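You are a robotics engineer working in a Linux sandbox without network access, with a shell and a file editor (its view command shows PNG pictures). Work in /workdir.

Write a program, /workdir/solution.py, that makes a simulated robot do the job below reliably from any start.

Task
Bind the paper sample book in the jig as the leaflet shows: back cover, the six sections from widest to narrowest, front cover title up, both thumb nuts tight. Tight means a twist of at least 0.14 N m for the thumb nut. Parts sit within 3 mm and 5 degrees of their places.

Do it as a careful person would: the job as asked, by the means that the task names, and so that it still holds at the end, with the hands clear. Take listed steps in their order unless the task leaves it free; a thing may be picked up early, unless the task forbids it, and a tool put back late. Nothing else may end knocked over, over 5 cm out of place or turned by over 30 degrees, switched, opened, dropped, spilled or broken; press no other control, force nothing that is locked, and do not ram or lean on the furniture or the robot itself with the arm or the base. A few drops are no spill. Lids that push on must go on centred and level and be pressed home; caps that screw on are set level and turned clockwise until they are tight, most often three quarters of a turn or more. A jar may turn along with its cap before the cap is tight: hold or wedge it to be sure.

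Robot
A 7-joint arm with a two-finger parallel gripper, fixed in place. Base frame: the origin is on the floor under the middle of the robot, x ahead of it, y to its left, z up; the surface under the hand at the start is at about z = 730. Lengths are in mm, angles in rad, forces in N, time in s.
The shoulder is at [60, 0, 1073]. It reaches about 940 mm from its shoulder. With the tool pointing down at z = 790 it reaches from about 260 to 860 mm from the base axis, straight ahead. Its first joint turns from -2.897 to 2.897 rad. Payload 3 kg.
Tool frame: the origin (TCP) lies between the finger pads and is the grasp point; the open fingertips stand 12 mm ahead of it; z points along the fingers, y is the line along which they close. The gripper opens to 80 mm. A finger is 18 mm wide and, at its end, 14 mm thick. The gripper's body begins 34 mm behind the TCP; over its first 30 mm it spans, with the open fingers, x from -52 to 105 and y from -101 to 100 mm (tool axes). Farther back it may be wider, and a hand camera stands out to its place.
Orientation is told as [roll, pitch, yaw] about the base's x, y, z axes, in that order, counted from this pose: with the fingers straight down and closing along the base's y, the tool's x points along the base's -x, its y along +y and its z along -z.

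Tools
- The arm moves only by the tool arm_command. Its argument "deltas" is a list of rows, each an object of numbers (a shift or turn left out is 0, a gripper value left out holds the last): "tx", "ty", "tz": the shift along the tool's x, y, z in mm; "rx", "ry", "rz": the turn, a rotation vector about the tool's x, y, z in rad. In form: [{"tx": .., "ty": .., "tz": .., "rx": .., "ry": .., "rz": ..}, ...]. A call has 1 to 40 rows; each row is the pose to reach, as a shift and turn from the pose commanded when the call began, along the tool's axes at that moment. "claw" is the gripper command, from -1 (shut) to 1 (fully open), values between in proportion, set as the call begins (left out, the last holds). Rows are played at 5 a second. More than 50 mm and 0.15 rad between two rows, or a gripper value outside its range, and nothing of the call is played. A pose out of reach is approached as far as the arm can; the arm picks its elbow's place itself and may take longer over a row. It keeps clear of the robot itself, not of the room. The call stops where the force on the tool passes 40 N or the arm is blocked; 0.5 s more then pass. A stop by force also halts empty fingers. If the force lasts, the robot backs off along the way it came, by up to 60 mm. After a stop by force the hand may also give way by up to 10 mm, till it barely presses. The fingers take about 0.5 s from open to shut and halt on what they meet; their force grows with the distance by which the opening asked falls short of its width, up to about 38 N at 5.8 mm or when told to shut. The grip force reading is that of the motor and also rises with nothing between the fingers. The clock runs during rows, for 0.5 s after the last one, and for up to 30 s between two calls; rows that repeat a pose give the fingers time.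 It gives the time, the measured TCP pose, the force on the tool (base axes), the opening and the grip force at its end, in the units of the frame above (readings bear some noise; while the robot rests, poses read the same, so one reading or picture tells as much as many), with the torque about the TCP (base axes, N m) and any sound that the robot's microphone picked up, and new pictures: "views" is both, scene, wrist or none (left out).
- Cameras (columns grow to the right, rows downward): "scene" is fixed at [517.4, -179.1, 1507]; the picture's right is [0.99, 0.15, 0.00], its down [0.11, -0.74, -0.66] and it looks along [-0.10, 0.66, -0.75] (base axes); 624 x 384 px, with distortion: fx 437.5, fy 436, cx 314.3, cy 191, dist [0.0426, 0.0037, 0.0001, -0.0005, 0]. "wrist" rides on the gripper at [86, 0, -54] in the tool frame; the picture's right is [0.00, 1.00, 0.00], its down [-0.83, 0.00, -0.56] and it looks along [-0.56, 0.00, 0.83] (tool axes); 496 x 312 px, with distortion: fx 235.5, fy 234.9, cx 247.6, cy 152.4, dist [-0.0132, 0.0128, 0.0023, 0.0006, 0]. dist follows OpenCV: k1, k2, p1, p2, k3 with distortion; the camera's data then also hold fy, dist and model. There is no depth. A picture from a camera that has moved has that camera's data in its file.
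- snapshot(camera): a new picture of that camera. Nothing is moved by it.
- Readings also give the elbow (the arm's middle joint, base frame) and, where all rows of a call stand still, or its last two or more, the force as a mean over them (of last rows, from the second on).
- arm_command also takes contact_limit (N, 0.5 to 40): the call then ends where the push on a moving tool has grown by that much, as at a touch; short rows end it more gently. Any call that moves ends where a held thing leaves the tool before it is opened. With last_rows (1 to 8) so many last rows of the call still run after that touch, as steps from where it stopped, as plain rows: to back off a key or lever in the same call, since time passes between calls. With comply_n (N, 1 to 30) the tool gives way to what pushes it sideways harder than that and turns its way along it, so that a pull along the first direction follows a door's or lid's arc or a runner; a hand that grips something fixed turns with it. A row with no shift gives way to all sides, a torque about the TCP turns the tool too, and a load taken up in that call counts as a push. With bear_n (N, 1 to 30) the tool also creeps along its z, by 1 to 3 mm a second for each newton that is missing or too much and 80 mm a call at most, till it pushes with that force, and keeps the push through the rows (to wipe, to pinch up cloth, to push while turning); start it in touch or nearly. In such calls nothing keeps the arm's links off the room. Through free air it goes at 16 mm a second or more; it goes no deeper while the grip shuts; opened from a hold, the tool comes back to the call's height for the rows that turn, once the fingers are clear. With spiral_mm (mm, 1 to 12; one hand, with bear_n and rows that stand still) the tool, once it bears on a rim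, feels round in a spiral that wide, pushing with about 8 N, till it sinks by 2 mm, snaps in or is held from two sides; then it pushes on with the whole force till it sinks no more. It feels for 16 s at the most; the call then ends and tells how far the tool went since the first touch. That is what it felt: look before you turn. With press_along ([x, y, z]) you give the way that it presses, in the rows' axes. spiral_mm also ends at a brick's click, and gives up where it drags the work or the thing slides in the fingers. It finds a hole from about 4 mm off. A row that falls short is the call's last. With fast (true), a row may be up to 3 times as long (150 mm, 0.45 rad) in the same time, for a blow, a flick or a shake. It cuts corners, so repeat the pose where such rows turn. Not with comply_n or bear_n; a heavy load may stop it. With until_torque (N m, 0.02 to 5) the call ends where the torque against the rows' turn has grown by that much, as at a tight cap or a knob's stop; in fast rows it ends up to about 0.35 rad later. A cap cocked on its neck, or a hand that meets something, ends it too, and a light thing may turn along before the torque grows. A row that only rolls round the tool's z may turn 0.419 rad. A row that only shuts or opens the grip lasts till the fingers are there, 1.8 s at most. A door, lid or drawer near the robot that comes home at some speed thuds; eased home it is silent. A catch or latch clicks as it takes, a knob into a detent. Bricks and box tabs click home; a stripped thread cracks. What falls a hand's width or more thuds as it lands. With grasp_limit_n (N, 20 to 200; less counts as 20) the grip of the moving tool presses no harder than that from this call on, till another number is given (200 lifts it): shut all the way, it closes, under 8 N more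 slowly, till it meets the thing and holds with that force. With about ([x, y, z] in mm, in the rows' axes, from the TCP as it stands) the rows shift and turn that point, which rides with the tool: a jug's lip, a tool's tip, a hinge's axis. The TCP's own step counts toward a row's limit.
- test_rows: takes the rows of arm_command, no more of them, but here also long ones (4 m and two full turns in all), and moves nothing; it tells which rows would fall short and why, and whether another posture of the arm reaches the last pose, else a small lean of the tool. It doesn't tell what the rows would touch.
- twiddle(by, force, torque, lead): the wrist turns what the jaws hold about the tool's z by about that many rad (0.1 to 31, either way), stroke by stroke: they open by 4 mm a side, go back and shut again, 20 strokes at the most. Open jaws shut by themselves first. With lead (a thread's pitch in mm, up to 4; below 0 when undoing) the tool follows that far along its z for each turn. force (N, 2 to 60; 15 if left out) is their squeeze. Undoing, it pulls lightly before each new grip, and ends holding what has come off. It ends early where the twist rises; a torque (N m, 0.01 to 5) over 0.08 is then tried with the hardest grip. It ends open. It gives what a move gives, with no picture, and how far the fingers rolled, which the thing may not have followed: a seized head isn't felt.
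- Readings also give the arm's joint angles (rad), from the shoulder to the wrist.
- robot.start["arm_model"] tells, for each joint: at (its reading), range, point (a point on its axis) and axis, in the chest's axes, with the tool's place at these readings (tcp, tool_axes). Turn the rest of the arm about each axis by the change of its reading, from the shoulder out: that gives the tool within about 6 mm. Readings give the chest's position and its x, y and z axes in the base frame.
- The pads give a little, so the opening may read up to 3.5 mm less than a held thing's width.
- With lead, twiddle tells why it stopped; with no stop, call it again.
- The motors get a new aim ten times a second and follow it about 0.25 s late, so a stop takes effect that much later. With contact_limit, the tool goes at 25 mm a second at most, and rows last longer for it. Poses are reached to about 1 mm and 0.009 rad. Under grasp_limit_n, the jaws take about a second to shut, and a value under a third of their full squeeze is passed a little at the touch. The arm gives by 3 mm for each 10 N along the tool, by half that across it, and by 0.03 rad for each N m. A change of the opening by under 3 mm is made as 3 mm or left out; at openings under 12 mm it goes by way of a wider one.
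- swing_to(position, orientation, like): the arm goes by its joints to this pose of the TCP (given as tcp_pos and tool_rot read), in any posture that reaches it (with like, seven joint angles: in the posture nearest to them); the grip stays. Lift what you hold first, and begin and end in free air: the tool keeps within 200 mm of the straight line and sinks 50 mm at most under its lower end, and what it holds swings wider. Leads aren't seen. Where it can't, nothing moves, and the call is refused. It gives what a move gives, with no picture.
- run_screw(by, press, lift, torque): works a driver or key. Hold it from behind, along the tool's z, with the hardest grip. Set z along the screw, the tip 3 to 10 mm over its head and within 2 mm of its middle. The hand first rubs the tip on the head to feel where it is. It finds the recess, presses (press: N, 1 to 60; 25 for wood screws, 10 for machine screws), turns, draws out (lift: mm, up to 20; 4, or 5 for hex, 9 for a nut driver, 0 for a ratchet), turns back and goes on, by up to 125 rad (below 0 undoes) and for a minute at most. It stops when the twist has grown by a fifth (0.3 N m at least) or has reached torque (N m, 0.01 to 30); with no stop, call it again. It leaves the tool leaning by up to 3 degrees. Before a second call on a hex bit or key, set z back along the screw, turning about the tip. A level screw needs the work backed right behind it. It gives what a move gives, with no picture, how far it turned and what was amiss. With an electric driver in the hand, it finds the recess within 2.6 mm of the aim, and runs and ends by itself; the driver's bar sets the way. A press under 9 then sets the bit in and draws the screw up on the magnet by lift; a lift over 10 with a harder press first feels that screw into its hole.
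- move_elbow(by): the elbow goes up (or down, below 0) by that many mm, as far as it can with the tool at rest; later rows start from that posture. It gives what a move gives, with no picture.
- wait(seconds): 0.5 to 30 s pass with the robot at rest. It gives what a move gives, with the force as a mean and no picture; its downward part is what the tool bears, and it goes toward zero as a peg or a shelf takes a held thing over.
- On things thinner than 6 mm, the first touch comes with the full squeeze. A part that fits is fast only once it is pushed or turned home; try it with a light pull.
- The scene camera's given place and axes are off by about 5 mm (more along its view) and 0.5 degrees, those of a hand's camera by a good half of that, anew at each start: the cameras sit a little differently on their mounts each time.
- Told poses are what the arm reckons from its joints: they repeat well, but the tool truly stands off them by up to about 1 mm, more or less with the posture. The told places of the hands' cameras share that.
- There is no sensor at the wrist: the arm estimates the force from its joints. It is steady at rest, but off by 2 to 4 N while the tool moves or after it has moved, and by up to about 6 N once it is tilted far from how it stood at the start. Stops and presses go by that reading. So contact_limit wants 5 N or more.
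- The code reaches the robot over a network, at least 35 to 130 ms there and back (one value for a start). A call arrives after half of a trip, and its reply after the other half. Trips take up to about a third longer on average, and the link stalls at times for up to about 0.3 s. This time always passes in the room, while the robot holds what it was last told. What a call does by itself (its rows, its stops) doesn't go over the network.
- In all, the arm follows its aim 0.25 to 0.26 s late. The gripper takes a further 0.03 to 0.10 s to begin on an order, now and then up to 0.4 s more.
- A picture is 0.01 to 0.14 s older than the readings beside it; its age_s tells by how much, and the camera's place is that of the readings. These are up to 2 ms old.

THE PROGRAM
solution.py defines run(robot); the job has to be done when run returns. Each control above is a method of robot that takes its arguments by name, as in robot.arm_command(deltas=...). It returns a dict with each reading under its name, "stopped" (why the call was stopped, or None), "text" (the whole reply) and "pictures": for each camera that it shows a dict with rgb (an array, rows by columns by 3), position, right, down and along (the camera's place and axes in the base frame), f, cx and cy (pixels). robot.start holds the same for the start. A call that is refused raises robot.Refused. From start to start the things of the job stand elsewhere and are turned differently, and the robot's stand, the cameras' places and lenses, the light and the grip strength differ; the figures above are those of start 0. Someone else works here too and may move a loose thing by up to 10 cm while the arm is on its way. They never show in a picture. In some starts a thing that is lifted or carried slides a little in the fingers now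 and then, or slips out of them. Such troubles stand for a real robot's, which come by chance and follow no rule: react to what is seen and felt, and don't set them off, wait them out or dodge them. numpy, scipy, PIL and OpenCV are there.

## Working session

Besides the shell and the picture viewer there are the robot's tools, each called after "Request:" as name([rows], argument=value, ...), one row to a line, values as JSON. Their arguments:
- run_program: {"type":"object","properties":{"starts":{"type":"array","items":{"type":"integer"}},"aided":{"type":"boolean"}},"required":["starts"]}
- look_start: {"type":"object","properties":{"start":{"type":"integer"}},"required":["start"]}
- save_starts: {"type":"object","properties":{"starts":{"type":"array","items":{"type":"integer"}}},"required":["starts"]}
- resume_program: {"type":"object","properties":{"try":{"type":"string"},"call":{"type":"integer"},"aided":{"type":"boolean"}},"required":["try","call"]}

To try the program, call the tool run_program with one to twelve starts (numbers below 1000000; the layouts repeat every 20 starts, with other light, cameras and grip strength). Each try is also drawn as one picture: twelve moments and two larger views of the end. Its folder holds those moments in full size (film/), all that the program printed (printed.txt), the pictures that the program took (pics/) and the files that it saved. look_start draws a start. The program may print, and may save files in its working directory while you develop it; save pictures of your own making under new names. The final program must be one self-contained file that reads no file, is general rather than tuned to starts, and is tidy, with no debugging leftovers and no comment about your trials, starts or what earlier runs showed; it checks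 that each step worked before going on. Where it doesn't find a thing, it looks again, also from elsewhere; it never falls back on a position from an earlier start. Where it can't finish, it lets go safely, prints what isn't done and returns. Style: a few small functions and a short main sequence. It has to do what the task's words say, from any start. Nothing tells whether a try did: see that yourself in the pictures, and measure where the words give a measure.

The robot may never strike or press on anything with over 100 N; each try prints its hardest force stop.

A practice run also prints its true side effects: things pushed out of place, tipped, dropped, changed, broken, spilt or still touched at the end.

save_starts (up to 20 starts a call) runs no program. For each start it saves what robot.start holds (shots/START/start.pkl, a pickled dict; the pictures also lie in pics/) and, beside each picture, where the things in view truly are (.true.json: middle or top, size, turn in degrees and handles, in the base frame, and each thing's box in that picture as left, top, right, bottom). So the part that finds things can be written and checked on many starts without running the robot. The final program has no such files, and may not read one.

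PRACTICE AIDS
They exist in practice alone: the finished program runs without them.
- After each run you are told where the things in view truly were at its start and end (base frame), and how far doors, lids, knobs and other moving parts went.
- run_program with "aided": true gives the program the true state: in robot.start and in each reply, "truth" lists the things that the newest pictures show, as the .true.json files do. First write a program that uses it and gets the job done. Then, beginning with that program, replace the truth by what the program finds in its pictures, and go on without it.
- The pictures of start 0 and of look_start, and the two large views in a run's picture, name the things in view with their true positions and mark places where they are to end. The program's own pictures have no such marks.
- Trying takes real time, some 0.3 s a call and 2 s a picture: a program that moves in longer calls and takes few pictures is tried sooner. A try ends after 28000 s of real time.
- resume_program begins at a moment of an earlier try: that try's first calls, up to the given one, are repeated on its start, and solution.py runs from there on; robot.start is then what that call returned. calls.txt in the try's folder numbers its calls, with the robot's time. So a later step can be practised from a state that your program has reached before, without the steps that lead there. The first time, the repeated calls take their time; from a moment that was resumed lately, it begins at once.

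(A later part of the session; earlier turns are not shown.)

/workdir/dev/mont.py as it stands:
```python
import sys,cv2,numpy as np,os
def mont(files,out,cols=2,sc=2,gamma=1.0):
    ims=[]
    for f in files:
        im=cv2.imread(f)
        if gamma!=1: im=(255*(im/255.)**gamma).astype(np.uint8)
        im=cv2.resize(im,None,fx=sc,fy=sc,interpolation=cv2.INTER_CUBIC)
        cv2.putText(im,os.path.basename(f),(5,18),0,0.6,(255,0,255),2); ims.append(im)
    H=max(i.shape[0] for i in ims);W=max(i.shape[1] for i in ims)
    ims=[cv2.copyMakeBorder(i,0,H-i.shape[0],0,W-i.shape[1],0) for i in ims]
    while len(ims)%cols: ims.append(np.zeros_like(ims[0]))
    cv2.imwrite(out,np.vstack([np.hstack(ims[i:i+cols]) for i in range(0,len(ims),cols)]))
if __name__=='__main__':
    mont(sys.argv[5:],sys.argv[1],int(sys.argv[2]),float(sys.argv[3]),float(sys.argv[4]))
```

Request:
resume_program(try="005_start0", call=221, aided=true)

```text
start 0: the program ran to its end; ended at 598 s after 69 calls; force stops 1, the hardest at 40 N; side effects: none; picture: runs/006_start0/film.png
truly, at the start (base frame, mm): binding jig middle [402.0, 504.0, 739.0], turned 128.0 degrees; back cover middle [134.0, 593.0, 775.0], turned -45.0 degrees; blue paper section middle [597.0, 322.0, 752.0], turned -39.0 degrees; green paper section middle [300.0, 759.0, 752.0], turned -45.0 degrees; yellow paper section middle [194.0, 653.0, 752.0], turned -45.0 degrees; orange paper section middle [505.0, 209.0, 752.0], turned -39.0 degrees; pink paper section middle [648.0, 384.0, 752.0], turned -39.0 degrees; red paper section middle [246.0, 706.0, 752.0], turned -45.0 degrees; front cover middle [549.0, 263.0, 751.0], turned -39.0 degrees; thumb nut middle [270.0, 593.0, 745.0],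 turned -45.0 degrees; thumb nut middle [489.0, 341.0, 745.0], turned -39.0 degrees; left paper board middle [230.0, 661.0, 739.0], turned -45.0 degrees
truly, at the end (base frame, mm): binding jig middle [402.0, 504.0, 739.0], turned 128.0 degrees; back cover middle [402.0, 504.0, 770.0], turned -52.0 degrees; blue paper section middle [403.0, 505.0, 751.0], turned -53.0 degrees; green paper section middle [405.0, 505.0, 757.0], turned -52.0 degrees; yellow paper section middle [406.0, 507.0, 763.0], turned -52.0 degrees; orange paper section middle [408.0, 508.0, 769.0], turned -53.0 degrees; pink paper section middle [409.0, 509.0, 775.0], turned -52.0 degrees; red paper section middle [410.0, 510.0, 781.0], turned -53.0 degrees; front cover middle [412.0, 511.0, 786.0], turned -53.0 degrees; thumb nut middle [394.0, 548.0, 794.0], turned -58.0 degrees; thumb nut middle [442.0, 485.0, 794.0], turned -63.0 degrees; left paper board middle [230.0, 661.0, 739.0], turned -45.0 degrees; sample book leaflet middle [533.0, 740.0, 863.0], turned -47.0 degrees; right paper board middle [560.0, 309.0, 739.0], turned -39.0 degrees
es': [[1.0, 0.0, 0.0], [0.0, 1.0, 0.0], [0.0, 0.0, 1.0]], 'stops so far': '1, the hardest at 40 N', 'fingers rolled': 12.008, 'strokes': 5, 'pictures': {}}
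 at [-1.02 -0.94 -6.14 r0.50 p-0.24 y-115.72]
time: 574.2
tcp_pos: [443.4, 484.2, 804.4]
tool_rot: [0.018, -0.017, 0.785]
force: [0.9, -0.1, -0.8]
mean force: [0.6, -0.16, -0.69]
wrist_torque: [-0.01, -0.08, -0.05]
gripper_width: 29.8
grip_force: 0.1
joint angles: [0.703, 0.614, 0.194, 1.96, -0.18, 0.565, 0.229]
elbow: [239.1, 172.9, 1284.9]
chest position: [-0.1, 0.0, 1072.8]
chest axes: [[1.0, 0.0, 0.0], [0.0, 1.0, 0.0], [0.0, 0.0, 1.0]]
stops so far: 1, the hardest at 40 N
fingers rolled: 12.008
strokes: 6
{'stopped': None, 'time': 574.2, 'tcp_pos': [443.4, 484.2, 804.4], 'tool_rot': [0.018, -0.017, 0.785], 'force': [0.9, -0.1, -0.8], 'mean force': [0.6, -0.16, -0.69], 'wrist_torque': [-0.01, -0.08, -0.05], 'gripper_width': 29.8, 'grip_force': 0.1, 'joint angles': [0.703, 0.614, 0.194, 1.96, -0.18, 0.565, 0.229], 'elbow': [239.1, 172.9, 1284.9], 'chest position': [-0.1, 0.0, 1072.8], 'chest axes': [[1.0, 0.0, 0.0], [0.0, 1.0, 0.0], [0.0, 0.0, 1.0]], 'stops so far': '1, the hardest at 40 N', 'fingers rolled': 12.008, 'strokes': 6, 'pictures': {}}
 at [-1.42 -0.79 -7.43 r1.01 p-0.97 y-83.18]
   STOP the twist at the wrist rose to the torque asked for
time: 591.0
tcp_pos: [443.3, 483.6, 803.9]
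tool_rot: [0.014, 0.009, -0.52]
force: [0.9, -0.7, -0.8]
mean force: [0.84, -0.63, -0.85]
wrist_torque: [0.01, -0.02, -0.07]
gripper_width: 29.8
grip_force: 0.0
joint angles: [0.953, 0.606, -0.054, 1.957, 0.079, 0.567, 1.365]
elbow: [206.9, 199.1, 1286.0]
chest position: [-0.1, 0.0, 1072.8]
chest axes: [[1.0, 0.0, 0.0], [0.0, 1.0, 0.0], [0.0, 0.0, 1.0]]
stops so far: 1, the hardest at 40 N
fingers rolled: 1.885
strokes: 3
stopped: the twist at the wrist rose to the torque asked for
{'stopped': 'the twist at the wrist rose to the torque asked for', 'time': 591.0, 'tcp_pos': [443.3, 483.6, 803.9], 'tool_rot': [0.014, 0.009, -0.52], 'force': [0.9, -0.7, -0.8], 'mean force': [0.84, -0.63, -0.85], 'wrist_torque': [0.01, -0.02, -0.07], 'gripper_width': 29.8, 'grip_force': 0.0, 'joint angles': [0.953, 0.606, -0.054, 1.957, 0.079, 0.567, 1.365], 'elbow': [206.9, 199.1, 1286.0], 'chest position': [-0.1, 0.0, 1072.8], 'chest axes': [[1.0, 0.0, 0.0], [0.0, 1.0, 0.0], [0.0, 0.0, 1.0]], 'stops so far': '1, the hardest at 40 N', 'fingers rolled': 1.885, 'strokes': 3, 'pictures': {}}
 at [-1.64 -0.43 -7.93 r0.79 p0.50 y-157.95]
```

```bash
cd /workdir; grep -v -E "^\{|^chest|^elbow|^joint|^grip_force|^mean|^stops" runs/006_start0/printed.txt | cut -c1-150 | awk '/^(time|tcp_pos|tool_rot|force|wrist_torque|gripper_width|fingers|strokes)/{printf "%s | ",$0;next}{print}'; cd runs/006_start0; ls; python3 ../../dev/mont.py ../../v/a.png 3 0.66 1 o0{1,2,3,4,5,6,7,8,9}.png o1{0,1}.png pics/$(ls pics | grep wrist.png | tail -1)
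```

```text
posts [0.66 -0.24 0.17 r0.00 p0.01 y-0.08] [0.95]
posts [0.53 -0.59 0.14 r0.00 p0.00 y-0.23] [1.]
posts [0.55 -0.32 0.02 r0.00 p0.02 y-0.10] [0.95]
nut [268.52 594.23 738.97 r0.00 p-0.00 y135.00] [0.57 1.  ]
nut [268.35 594.29 739.16 r0.00 p0.00 y135.00] [0.82 1.  ]
 grip 18.7 21.9
 expect [0.52 -1.22 -14.04 r0.12 p-0.11 y-0.39]
 held [1.13 -0.29 -13.77 r0.05 p0.00 y-0.39] [0.67 1.  ]
 held [0.61 0.14 -13.95 r0.04 p0.27 y0.00] [0.62 1.  ]
   settle 2 0.26 [-0.05 -0.22  0.3  -0.02 -2.37  0.71]
   STOP stopped in row 16: the force on the tool changed by as much as was asked; the commanded pose now lies on the row's line, as far along as the t
 in [0.04 -0.17 -3.20 r0.12 p0.25 y-0.04] [-1.3, 0.2, 0.2]
time: 307.4 | tcp_pos: [393.9, 547.4, 806.5] | tool_rot: [-0.003, 0.007, -0.349] | force: [-1.7, 0.2, -0.3] | wrist_torque: [0.0, -0.22, -0.12] | gripper_width: 29.8 | fingers rolled: 12.008 | strokes: 5 |  at [-1.78 -1.15 -4.60 r-0.18 p0.38 y-148.15]
time: 353.9 | tcp_pos: [393.9, 547.3, 805.7] | tool_rot: [0.009, 0.003, 0.208] | force: [-0.9, 0.6, -1.0] | wrist_torque: [-0.12, -0.14, -0.01] | gripper_width: 29.8 | fingers rolled: 12.008 | strokes: 5 |  at [-1.58 -1.38 -5.40 r0.50 p0.16 y-116.24]
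time: 399.9 | tcp_pos: [393.8, 548.1, 804.1] | tool_rot: [0.011, -0.003, 0.775] | force: [-0.7, -0.6, -1.3] | wrist_torque: [-0.08, -0.14, -0.06] | gripper_width: 29.8 | fingers rolled: 12.008 | strokes: 5 |  at [-0.58 -1.86 -7.00 r0.61 p-0.17 y-83.75]
   STOP the twist at the wrist rose to the torque asked for
time: 413.9 | tcp_pos: [393.9, 547.7, 803.9] | tool_rot: [0.0, 0.014, -1.042] | force: [-1.0, -0.1, 1.4] | wrist_torque: [0.03, -0.2, -0.05] | gripper_width: 29.8 | fingers rolled: 1.449 | strokes: 3 | stopped: the twist at the wrist rose to the torque asked for
 at [-1.49 -1.10 -7.21 r0.00 p0.78 y172.14]
nut [487.82 342.37 738.90 r0.00 p0.00 y141.00] [0.74 0.88]
nut [487.73 342.10 739.19 r0.00 p0.00 y141.00] [0.68 1.  ]
 grip 18.7 21.9
 expect [-0.27 -0.51 -14.80 r0.11 p0.11 y0.17]
 held [0.42 -0.30 -14.48 r0.13 p0.39 y0.17] [0.46 1.  ]
 held [0.31 -0.04 -14.54 r-0.01 p0.14 y-0.00] [0.69 1.  ]
   settle 5 1.31 [-1.29 -0.19  0.23  2.98 -1.37  1.7 ]
   STOP stopped in row 17: the force on the tool changed by as much as was asked; the commanded pose now lies on the row's line, as far along as the t
 in [-0.09 -0.43 -3.63 r-0.11 p0.08 y-0.10] [-0.4, -0.5, -0.4]
time: 480.7 | tcp_pos: [443.0, 484.3, 806.7] | tool_rot: [0.003, 0.001, -0.342] | force: [-0.7, -1.2, -0.2] | wrist_torque: [0.1, -0.11, -0.1] | gripper_width: 29.8 | fingers rolled: 12.008 | strokes: 5 |  at [-1.09 -0.47 -5.13 r0.16 p0.04 y-147.75]
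time: 527.4 | tcp_pos: [443.3, 484.7, 805.7] | tool_rot: [0.009, -0.004, 0.217] | force: [-2.0, -1.3, 0.3] | wrist_torque: [0.06, -0.31, -0.06] | gripper_width: 29.8 | fingers rolled: 12.008 | strokes: 5 |  at [-1.02 -0.94 -6.14 r0.50 p-0.24 y-115.72]
time: 574.2 | tcp_pos: [443.4, 484.2, 804.4] | tool_rot: [0.018, -0.017, 0.785] | force: [0.9, -0.1, -0.8] | wrist_torque: [-0.01, -0.08, -0.05] | gripper_width: 29.8 | fingers rolled: 12.008 | strokes: 6 |  at [-1.42 -0.79 -7.43 r1.01 p-0.97 y-83.18]
   STOP the twist at the wrist rose to the torque asked for
time: 591.0 | tcp_pos: [443.3, 483.6, 803.9] | tool_rot: [0.014, 0.009, -0.52] | force: [0.9, -0.7, -0.8] | wrist_torque: [0.01, -0.02, -0.07] | gripper_width: 29.8 | fingers rolled: 1.885 | strokes: 3 | stopped: the twist at the wrist rose to the torque asked for
 at [-1.64 -0.43 -7.93 r0.79 p0.50 y-157.95]
calls.txt
film
film.png
log.pkl
o01.png
o02.png
o03.png
o04.png
o05.png
o06.png
o07.png
o08.png
o09.png
o10.png
o11.png
o12.png
o13.png
o14.png
o15.png
o16.png
o17.png
o18.png
o19.png
o20.png
pics
printed.txt
solution.py
```

View /workdir/v/a.png

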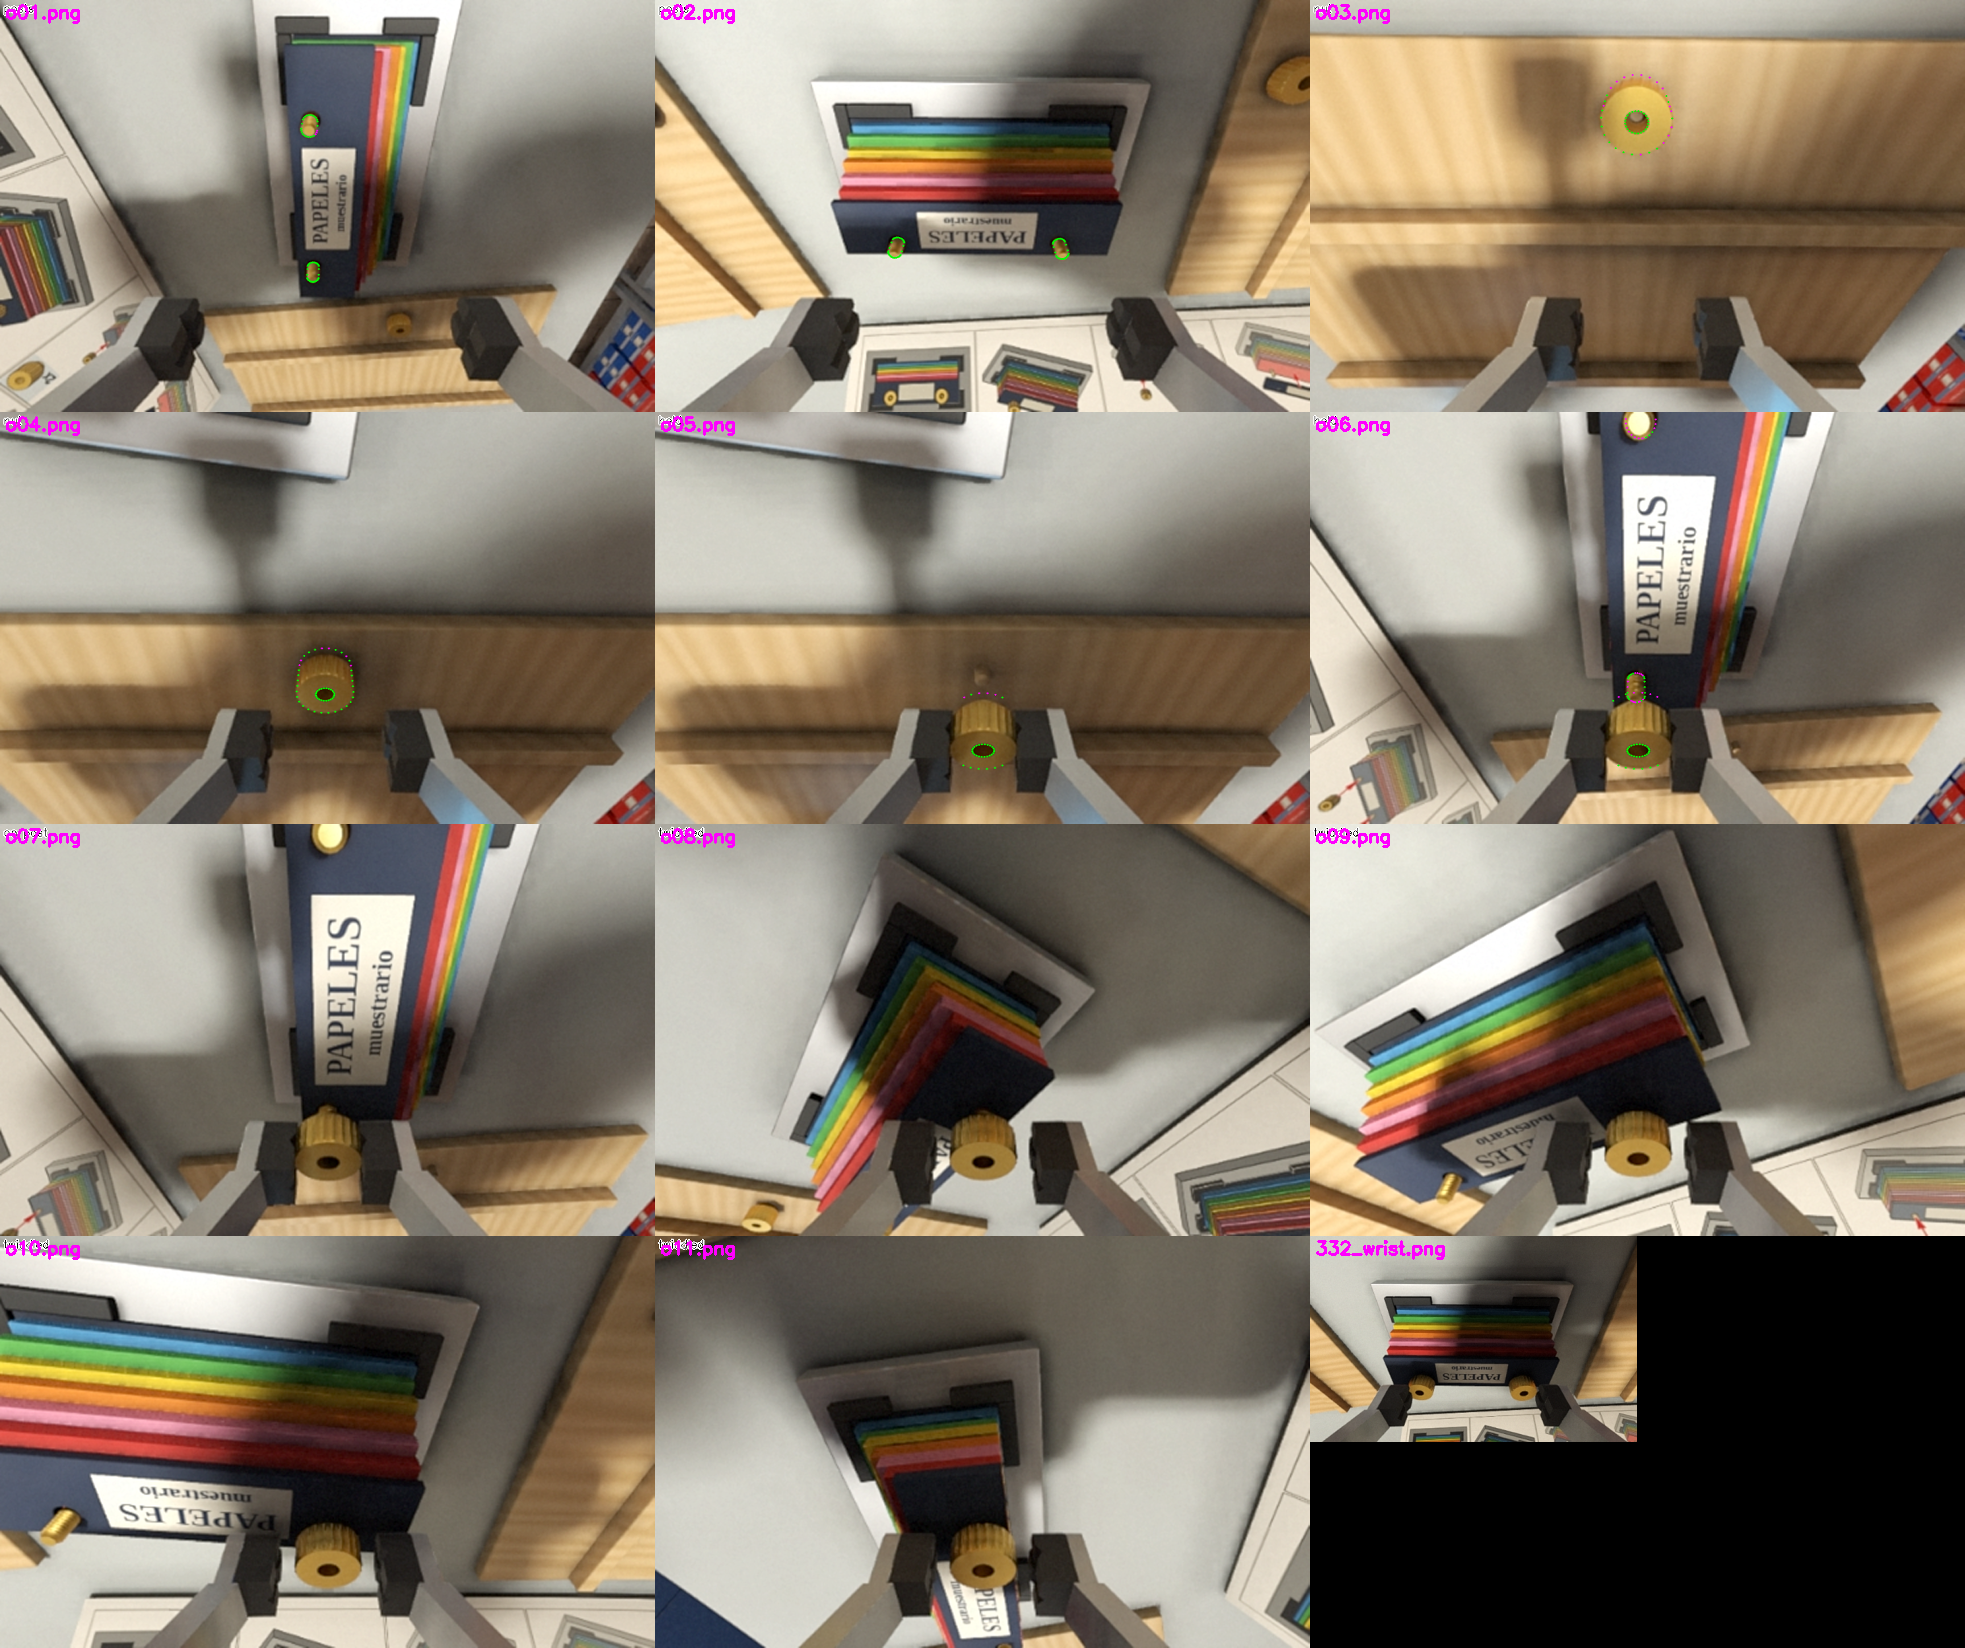

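```bash
cd /workdir; ls; ls dev runs; cat dev/vis.py
```

```text
dev
pics
runs
shots
solution.py
start0
v
dev:
__pycache__
base.py
col.py
colS.pkl
dbg.py
fit0.py
m1.py
m2.py
mech.py
mont.py
t1.py
t2.py
vis.py

runs:
002_start3
003_start0
004_start0
004_start6
005_start0
006_start0
from dataclasses import dataclass, field

import cv2
import numpy as np
from scipy.ndimage import gaussian_filter1d
from scipy.spatial.transform import Rotation

TABLE = 730.0
BOARD_TOP = TABLE + 9
RAIL_TOP = TABLE + 19
JIG_TOP = TABLE + 15
POST_TIP = 53.0
POST_X = 40.0
SPINE_TO_HOLE = 9.0

# hue, half its range, least and most saturation, least and most brightness
COLOURS = {
    "blue": (203, 15, 0.33, 2, 0.18, 2),
    "green": (110, 32, 0.33, 2, 0.1, 2),
    "yellow": (53, 13, 0.52, 2, 0.15, 2),
    "orange": (27, 14, 0.58, 2, 0.2, 2),
    "pink": (342, 27, 0.13, 0.58, 0.25, 2),
    "red": (3, 12, 0.56, 2, 0.15, 2),
    "navy": (230, 35, 0.08, 2, -1, 0.6),
    "brass": (40, 18, 0.56, 2, 0.12, 2),
}


def pose(x=0.0, y=0.0, z=0.0, yaw=0.0):
    c, s = np.cos(yaw), np.sin(yaw)
    return np.array([[c, -s, 0, x], [s, c, 0, y], [0, 0, 1, z], [0, 0, 0, 1.0]])


def nudge(step):
    """The motion given by a shift and a rotation vector."""
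    motion = pose(*step[:3])
    motion[:3, :3] = cv2.Rodrigues(np.array(step[3:], float))[0]
    return motion


def carry(frame, points):
    return points @ frame[:3, :3].T + frame[:3, 3]


def heading(frame):
    return np.arctan2(-frame[0, 1], frame[1, 1])


def box(x0, x1, y0, y1, z0, z1):
    return np.array([(x, y, z) for x in (x0, x1) for y in (y0, y1) for z in (z0, z1)], float)


def lathe(x, y, *rings):
    a = np.linspace(0, 2 * np.pi, 24, endpoint=False)
    return np.vstack([np.c_[x + r * np.cos(a), y + r * np.sin(a), np.full(24, z)] for r, z in rings])


@dataclass
class Feature:
    """Convex solids whose joint outline shows in pictures; a hole has the colour on its outside."""
    solids: list
    colour: str
    hole: bool = False
    weight: float = 1.0


@dataclass
class Part:
    name: str
    colour: str
    length: float
    width: float
    height: float
    features: list = field(default_factory=list)


def plate(name, colour, length, width, height):
    body = Feature([box(-length / 2, length / 2, -width / 2, width / 2, 0, height)], colour)
    holes = [lathe(x, width / 2 - SPINE_TO_HOLE, (3.65, height)) for x in (-POST_X, POST_X)]
    return Part(name, colour, length, width, height, [body, Feature(holes, colour, True, 2)])


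def posts(y, z0, z1):
    return Feature([lathe(x, y, (3, z0), (3, z1 - 1.2), (2, z1)) for x in (-POST_X, POST_X)], "brass")


BACK = plate("back cover", "navy", 134, 58, 4)
BACK.features[1] = posts(20, 8, POST_TIP)
FRONT = plate("front cover", "navy", 134, 32, 4)
FRONT.features.append(Feature([box(-28.5, 28.5, -11.4, 11.4, 4, 4)], "navy", True))
SECTIONS = [plate(f"{colour} section", colour, 130, 56 - 4 * i, 6)
            for i, colour in enumerate(("blue", "green", "yellow", "orange", "pink", "red"))]
NUT = Part("thumb nut", "brass", 20, 20, 13, [
    Feature([lathe(0, 0, (9.8, 0), (9.8, 13))], "brass"), Feature([lathe(0, 0, (3.2, 13))], "brass", True)])
JIG = Part("jig", "dark", 170, 94, 4, [Feature(
    [bar * (sx, sy, 1) for sx in (1, -1) for sy in (1, -1)
     for bar in (box(35.15, 74.2, 29.6, 36.25, 0, 4), box(67.55, 74.2, 12.15, 36.25, 0, 4))], "dark")])


def ramp(value, soft):
    return np.clip(0.5 + value / soft, 0, 1)


class View:
    """A picture with its camera's frame; `hidden` lists solids that block the sight."""

    def __init__(self, picture, mount=np.eye(4), hidden=()):
        self.rgb = picture["rgb"].astype(np.float32)
        self.told = pose(*picture["position"])
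        self.told[:3, :3] = np.array([picture[k] for k in ("right", "down", "along")]).T
        self.frame = self.told @ mount
        self.focal = np.array([picture["f"], picture.get("fy", picture["f"])])
        self.centre = np.array([picture["cx"], picture["cy"]])
        self.dist = picture.get("dist", np.zeros(5))
        self.free = np.zeros(self.rgb.shape[:2], np.float32)
        self.free[3:-3, 3:-3] = 1
        for solid in hidden:
            cv2.fillConvexPoly(self.free, cv2.convexHull(self.project(solid).astype(np.int32)), 0)
        self.maps = {}

    def project(self, points, frame=None):
        frame = self.frame if frame is None else frame
        local = (points - frame[:3, 3]) @ frame[:3, :3]
        x, y = np.moveaxis(np.clip(local[..., :2] / np.maximum(local[..., 2:], 1), -3, 3), -1, 0)
        k1, k2, p1, p2, k3 = self.dist
        r2 = np.minimum(x * x + y * y, 2)
        gain = 1 + r2 * (k1 + r2 * (k2 + r2 * k3))
        bent = np.stack([x * gain + 2 * p1 * x * y + p2 * (r2 + 2 * x * x),
                         y * gain + 2 * p2 * x * y + p1 * (r2 + 2 * y * y)], -1)
        return bent * self.focal + self.centre

    def likeness(self, colour):
        """How well each pixel matches a colour, from 0 to 1."""
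        if colour not in self.maps:
            smooth = cv2.GaussianBlur(self.rgb, (0, 0), 1.0 if colour == "navy" else 0.5)
            hue, sat, val = cv2.split(cv2.cvtColor(smooth / 255, cv2.COLOR_RGB2HSV))
            if colour == "dark":
                like = ramp(0.6 - val / (cv2.dilate(val, np.ones((15, 15))) + 0.02), 0.4)
            else:
                middle, span, s0, s1, v0, v1 = COLOURS[colour]
                like = (ramp(span - abs((hue - middle + 180) % 360 - 180), 8) * ramp(sat - s0, 0.16)
                        * ramp(s1 - sat, 0.16) * ramp(val - v0, 0.1) * ramp(v1 - val, 0.1))
            self.maps[colour] = like
        return self.maps[colour]


def sample(image, pixels, how=cv2.INTER_LINEAR):
    pixels = pixels.astype(np.float32)
    return cv2.remap(image, pixels[..., 0], pixels[..., 1], how)


def template(part, yaw, cell):
    """Weights that reward the part's colour on its top face and punish it round about."""
    reach = int((np.hypot(part.length, part.width) / 2 + 10) / cell)
    u, v = np.meshgrid(*[np.arange(-reach, reach + 1) * cell] * 2)
    x, y = abs(u * np.cos(yaw) + v * np.sin(yaw)), abs(v * np.cos(yaw) - u * np.sin(yaw))
    beyond = np.maximum(x - part.length / 2, y - part.width / 2)
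    if part is NUT:
        beyond = np.hypot(x, y) - part.width / 2
    inside, around = beyond < 0, (beyond > 2) & (beyond < 10)
    if part is FRONT:
        label = (x < 28) & (y < 11)
        inside, around = inside & ~label, around | label
    if part is JIG:
        inside = (x > 35) & (x < 74) & (y > 12) & (y < 36.5) & ((x > 67.5) | (y > 29.5))
        around = (beyond < -3) & ~inside
    return (inside / inside.sum() - around / around.sum()).astype(np.float32)


def candidates(view, part, middle, reach, z, count=3):
    """The best matches of a part lying flat at height z, within `reach` of `middle`: (score, pose)."""
    cell = 1.5 if part is NUT else 2.5
    steps = np.arange(-reach - part.length / 2 - 12, reach + part.length / 2 + 12, cell)
    x, y = np.meshgrid(middle[0] + steps, middle[1] + steps)
    pixels = view.project(np.dstack([x, y, np.full_like(x, z + part.height)]))
    like = sample(view.likeness(part.colour) * view.free, pixels)
    yaws = [0.0] if part is NUT else np.linspace(0, np.pi, 45, endpoint=False)
    scores = np.array([cv2.filter2D(like, -1, template(part, yaw, cell), borderType=cv2.BORDER_CONSTANT)
                       for yaw in yaws])
    best = np.where(np.hypot(x - middle[0], y - middle[1]) <= reach, scores.max(0), -1)
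    found = []
    for _ in range(count):
        i = np.unravel_index(best.argmax(), best.shape)
        found.append((best[i], pose(x[i], y[i], z, yaws[scores[:, i[0], i[1]].argmax()])))
        best[np.hypot(x - x[i], y - y[i]) < part.width / 2 + 5] = -1
    return found


def outline(view, part, where):
    """Points on the visible outline (part's frame), their normals in the picture and their features."""
    points, normals, owners = [], [], []
    for index, feature in enumerate(part.features):
        corners = [view.project(carry(where, solid)).astype(np.float32) for solid in feature.solids]
        hulls = [cv2.convexHull(c, returnPoints=False)[:, 0] for c in corners]
        filled = np.zeros_like(view.free)
        for pixels, hull in zip(corners, hulls):
            cv2.fillConvexPoly(filled, np.round(pixels[hull] * 16).astype(np.int32), 1, shift=4)
        for solid, pixels, hull in zip(feature.solids, corners, hulls):
            for a, b in zip(hull, np.roll(hull, -1)):
                run = pixels[b] - pixels[a]
                size = max(float(np.hypot(*run)), 1e-3)
                count = max(1, int(size / 3.5))
                along = (np.arange(count)[:, None] + 0.5) / count
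                on_edge = solid[a] + along * (solid[b] - solid[a])
                normal = np.array([run[1], -run[0]]) / size
                spots = view.project(carry(where, on_edge))[None]
                seen = (sample(view.free, spots) > 0.99) & (sample(filled, spots + 2.5 * normal) < 0.5)
                points += list(on_edge[seen[0]])
                normals += [-normal if feature.hole else normal] * seen.sum()
                owners += [index] * seen.sum()
    return np.reshape(points, (-1, 3)), np.reshape(normals, (-1, 2)), np.array(owners, int)


def edge_profiles(view, part, pixels, normals, owners, offsets):
    """Along each normal: the size of the colour step, and how much it looks like the part's edge."""
    spots = pixels[:, None] + offsets[:, None] * normals[:, None]
    sideways = (normals[:, ::-1] * (1, -1))[:, None]
    colours = np.mean([sample(view.rgb, spots + k * sideways, cv2.INTER_CUBIC) for k in (-0.8, 0, 0.8)], 0)
    step = np.linalg.norm(gaussian_filter1d(colours, 2.5, axis=1, order=1), axis=2) * 4
    trust = step / (step + 2 + 0.04 * colours.max(2))
    for index, feature in enumerate(part.features):
        own = owners == index
        if own.any():
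            inner = sample(view.likeness(feature.colour), spots[own] - 2 * normals[own, None])
            outer = sample(view.likeness(feature.colour), spots[own] + 2 * normals[own, None])
            trust[own] *= (0.3 + 0.7 * inner) * (1 - 0.4 * outer)
    return step, trust


class Evidence:
    """What one view shows along the outline of a part at a supposed pose."""

    def __init__(self, view, part, where, reach):
        points, normals, self.owners = outline(view, part, where)
        self.pixels = view.project(carry(where, points))
        self.normals = normals
        self.offsets = np.arange(-reach - 2, reach + 2.01, 0.25)
        self.weights = np.array([feature.weight for feature in part.features])[self.owners]
        tiny = [nudge(step) for step in np.diag([0.1] * 3 + [0.001] * 3)]
        moved = [view.project(carry(where @ t, points)) for t in tiny]
        moved += [view.project(carry(where, points), view.frame @ t) for t in tiny]
        self.slopes = ((np.array(moved) - self.pixels) * normals).sum(2).T / np.tile([0.1] * 3 + [0.001] * 3, 2)
        self.step = self.trust = np.zeros((0, len(self.offsets)))
        if len(points):
            self.step, self.trust = edge_profiles(view, part, self.pixels, normals, self.owners, self.offsets)
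        self.trust[:, 1:-1] *= (self.step[:, 1:-1] >= self.step[:, :-2]) & (self.step[:, 1:-1] > self.step[:, 2:])
        self.trust[:, abs(self.offsets) > reach] = 0

    def agreement(self, trials, blur):
        """For each trial motion of the part, the edge strength that its outline would lie on."""
        field_ = gaussian_filter1d(self.trust, 4 * blur, axis=1) * 10 * blur
        cells = np.clip((trials @ self.slopes[:, :6].T - self.offsets[0]) * 4 + 0.5, 0, len(self.offsets) - 1)
        return field_[np.arange(len(field_)), cells.astype(int)] @ self.weights

    def nearest(self, spread):
        """The offset of the most likely edge on each normal, and the trust in it."""
        i = np.clip((self.trust * np.exp(-0.5 * (self.offsets / spread) ** 2)).argmax(1), 1, len(self.offsets) - 2)
        rows = np.arange(len(i))
        a, b, c = (self.step[rows, i + k] for k in (-1, 0, 1))
        fine = np.clip(0.5 * (a - c) / np.minimum(a - 2 * b + c, -1e-6), -0.5, 0.5)
        return self.offsets[i] + 0.25 * fine, self.trust[rows, i]


def coarse_fit(part, where, views, slack):
    """Tries many poses within the slack and returns the one whose outline lies best on edges."""
    evidence = [Evidence(view, part, where, 16) for view in views]
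    noise = np.random.default_rng(0).normal(size=(2500, 6)) * slack
    noise[0] = 0
    best = np.zeros(6)
    for spread, blur in ((1, 1.6), (0.4, 1.0), (0.15, 0.7)):
        trials = best + spread * noise
        merit = sum(e.agreement(trials, blur) for e in evidence)
        best = trials[(merit - 1.5 * ((trials / slack) ** 2).sum(1)).argmax()]
    return best


def fit(part, guess, views, slack, mount_slack=None):
    """Fits a part's outline to the views. Returns its pose and the share of each feature that agrees.

    `slack` is how far the guess may be off along and about its own axes. With `mount_slack`
    the camera's seat on the hand is fitted too, and the views are corrected.
    """
    slack = np.array(slack, float)
    spare = len(part.features)
    prior = 1 / np.r_[slack, [1e-6] * 6 if mount_slack is None else mount_slack, [0.3] * spare] ** 2
    state = np.r_[coarse_fit(part, guess, views, slack), np.zeros(6 + spare)]
    seats = [view.frame for view in views]
    for spread in (2.0, 1.3, 1.0, 0.8) if mount_slack is None else (8, 6, 4, 3, 2, 1.3, 1.0, 0.8):
        evidence = [Evidence(view, part, guess @ nudge(state[:6]), np.ceil(2 * spread)) for view in views]
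        owners = np.concatenate([e.owners for e in evidence])
        offsets, trust = np.concatenate([e.nearest(spread) for e in evidence], 1)
        slopes = np.c_[np.vstack([e.slopes for e in evidence]), np.eye(spare)[owners]]
        weights = trust * np.concatenate([e.weights for e in evidence])
        change, misses = np.zeros_like(state), offsets - state[12:][owners]
        for _ in range(6):
            w = 2 * weights / (1 + ((misses - slopes @ change) / (0.5 * spread)) ** 2)
            change = np.linalg.solve(slopes.T * w @ slopes + np.diag(prior), slopes.T @ (w * misses) - prior * state)
        state += change
        for view, seat in zip(views, seats):
            view.frame = seat @ nudge(state[6:12])
    agrees = (abs(misses - slopes @ change) < 0.8) & (trust > 0.2)
    support = [agrees[owners == i].sum() / max((owners == i).sum(), 12) for i in range(spare)]
    return guess @ nudge(state[:6]), np.array(support)
```

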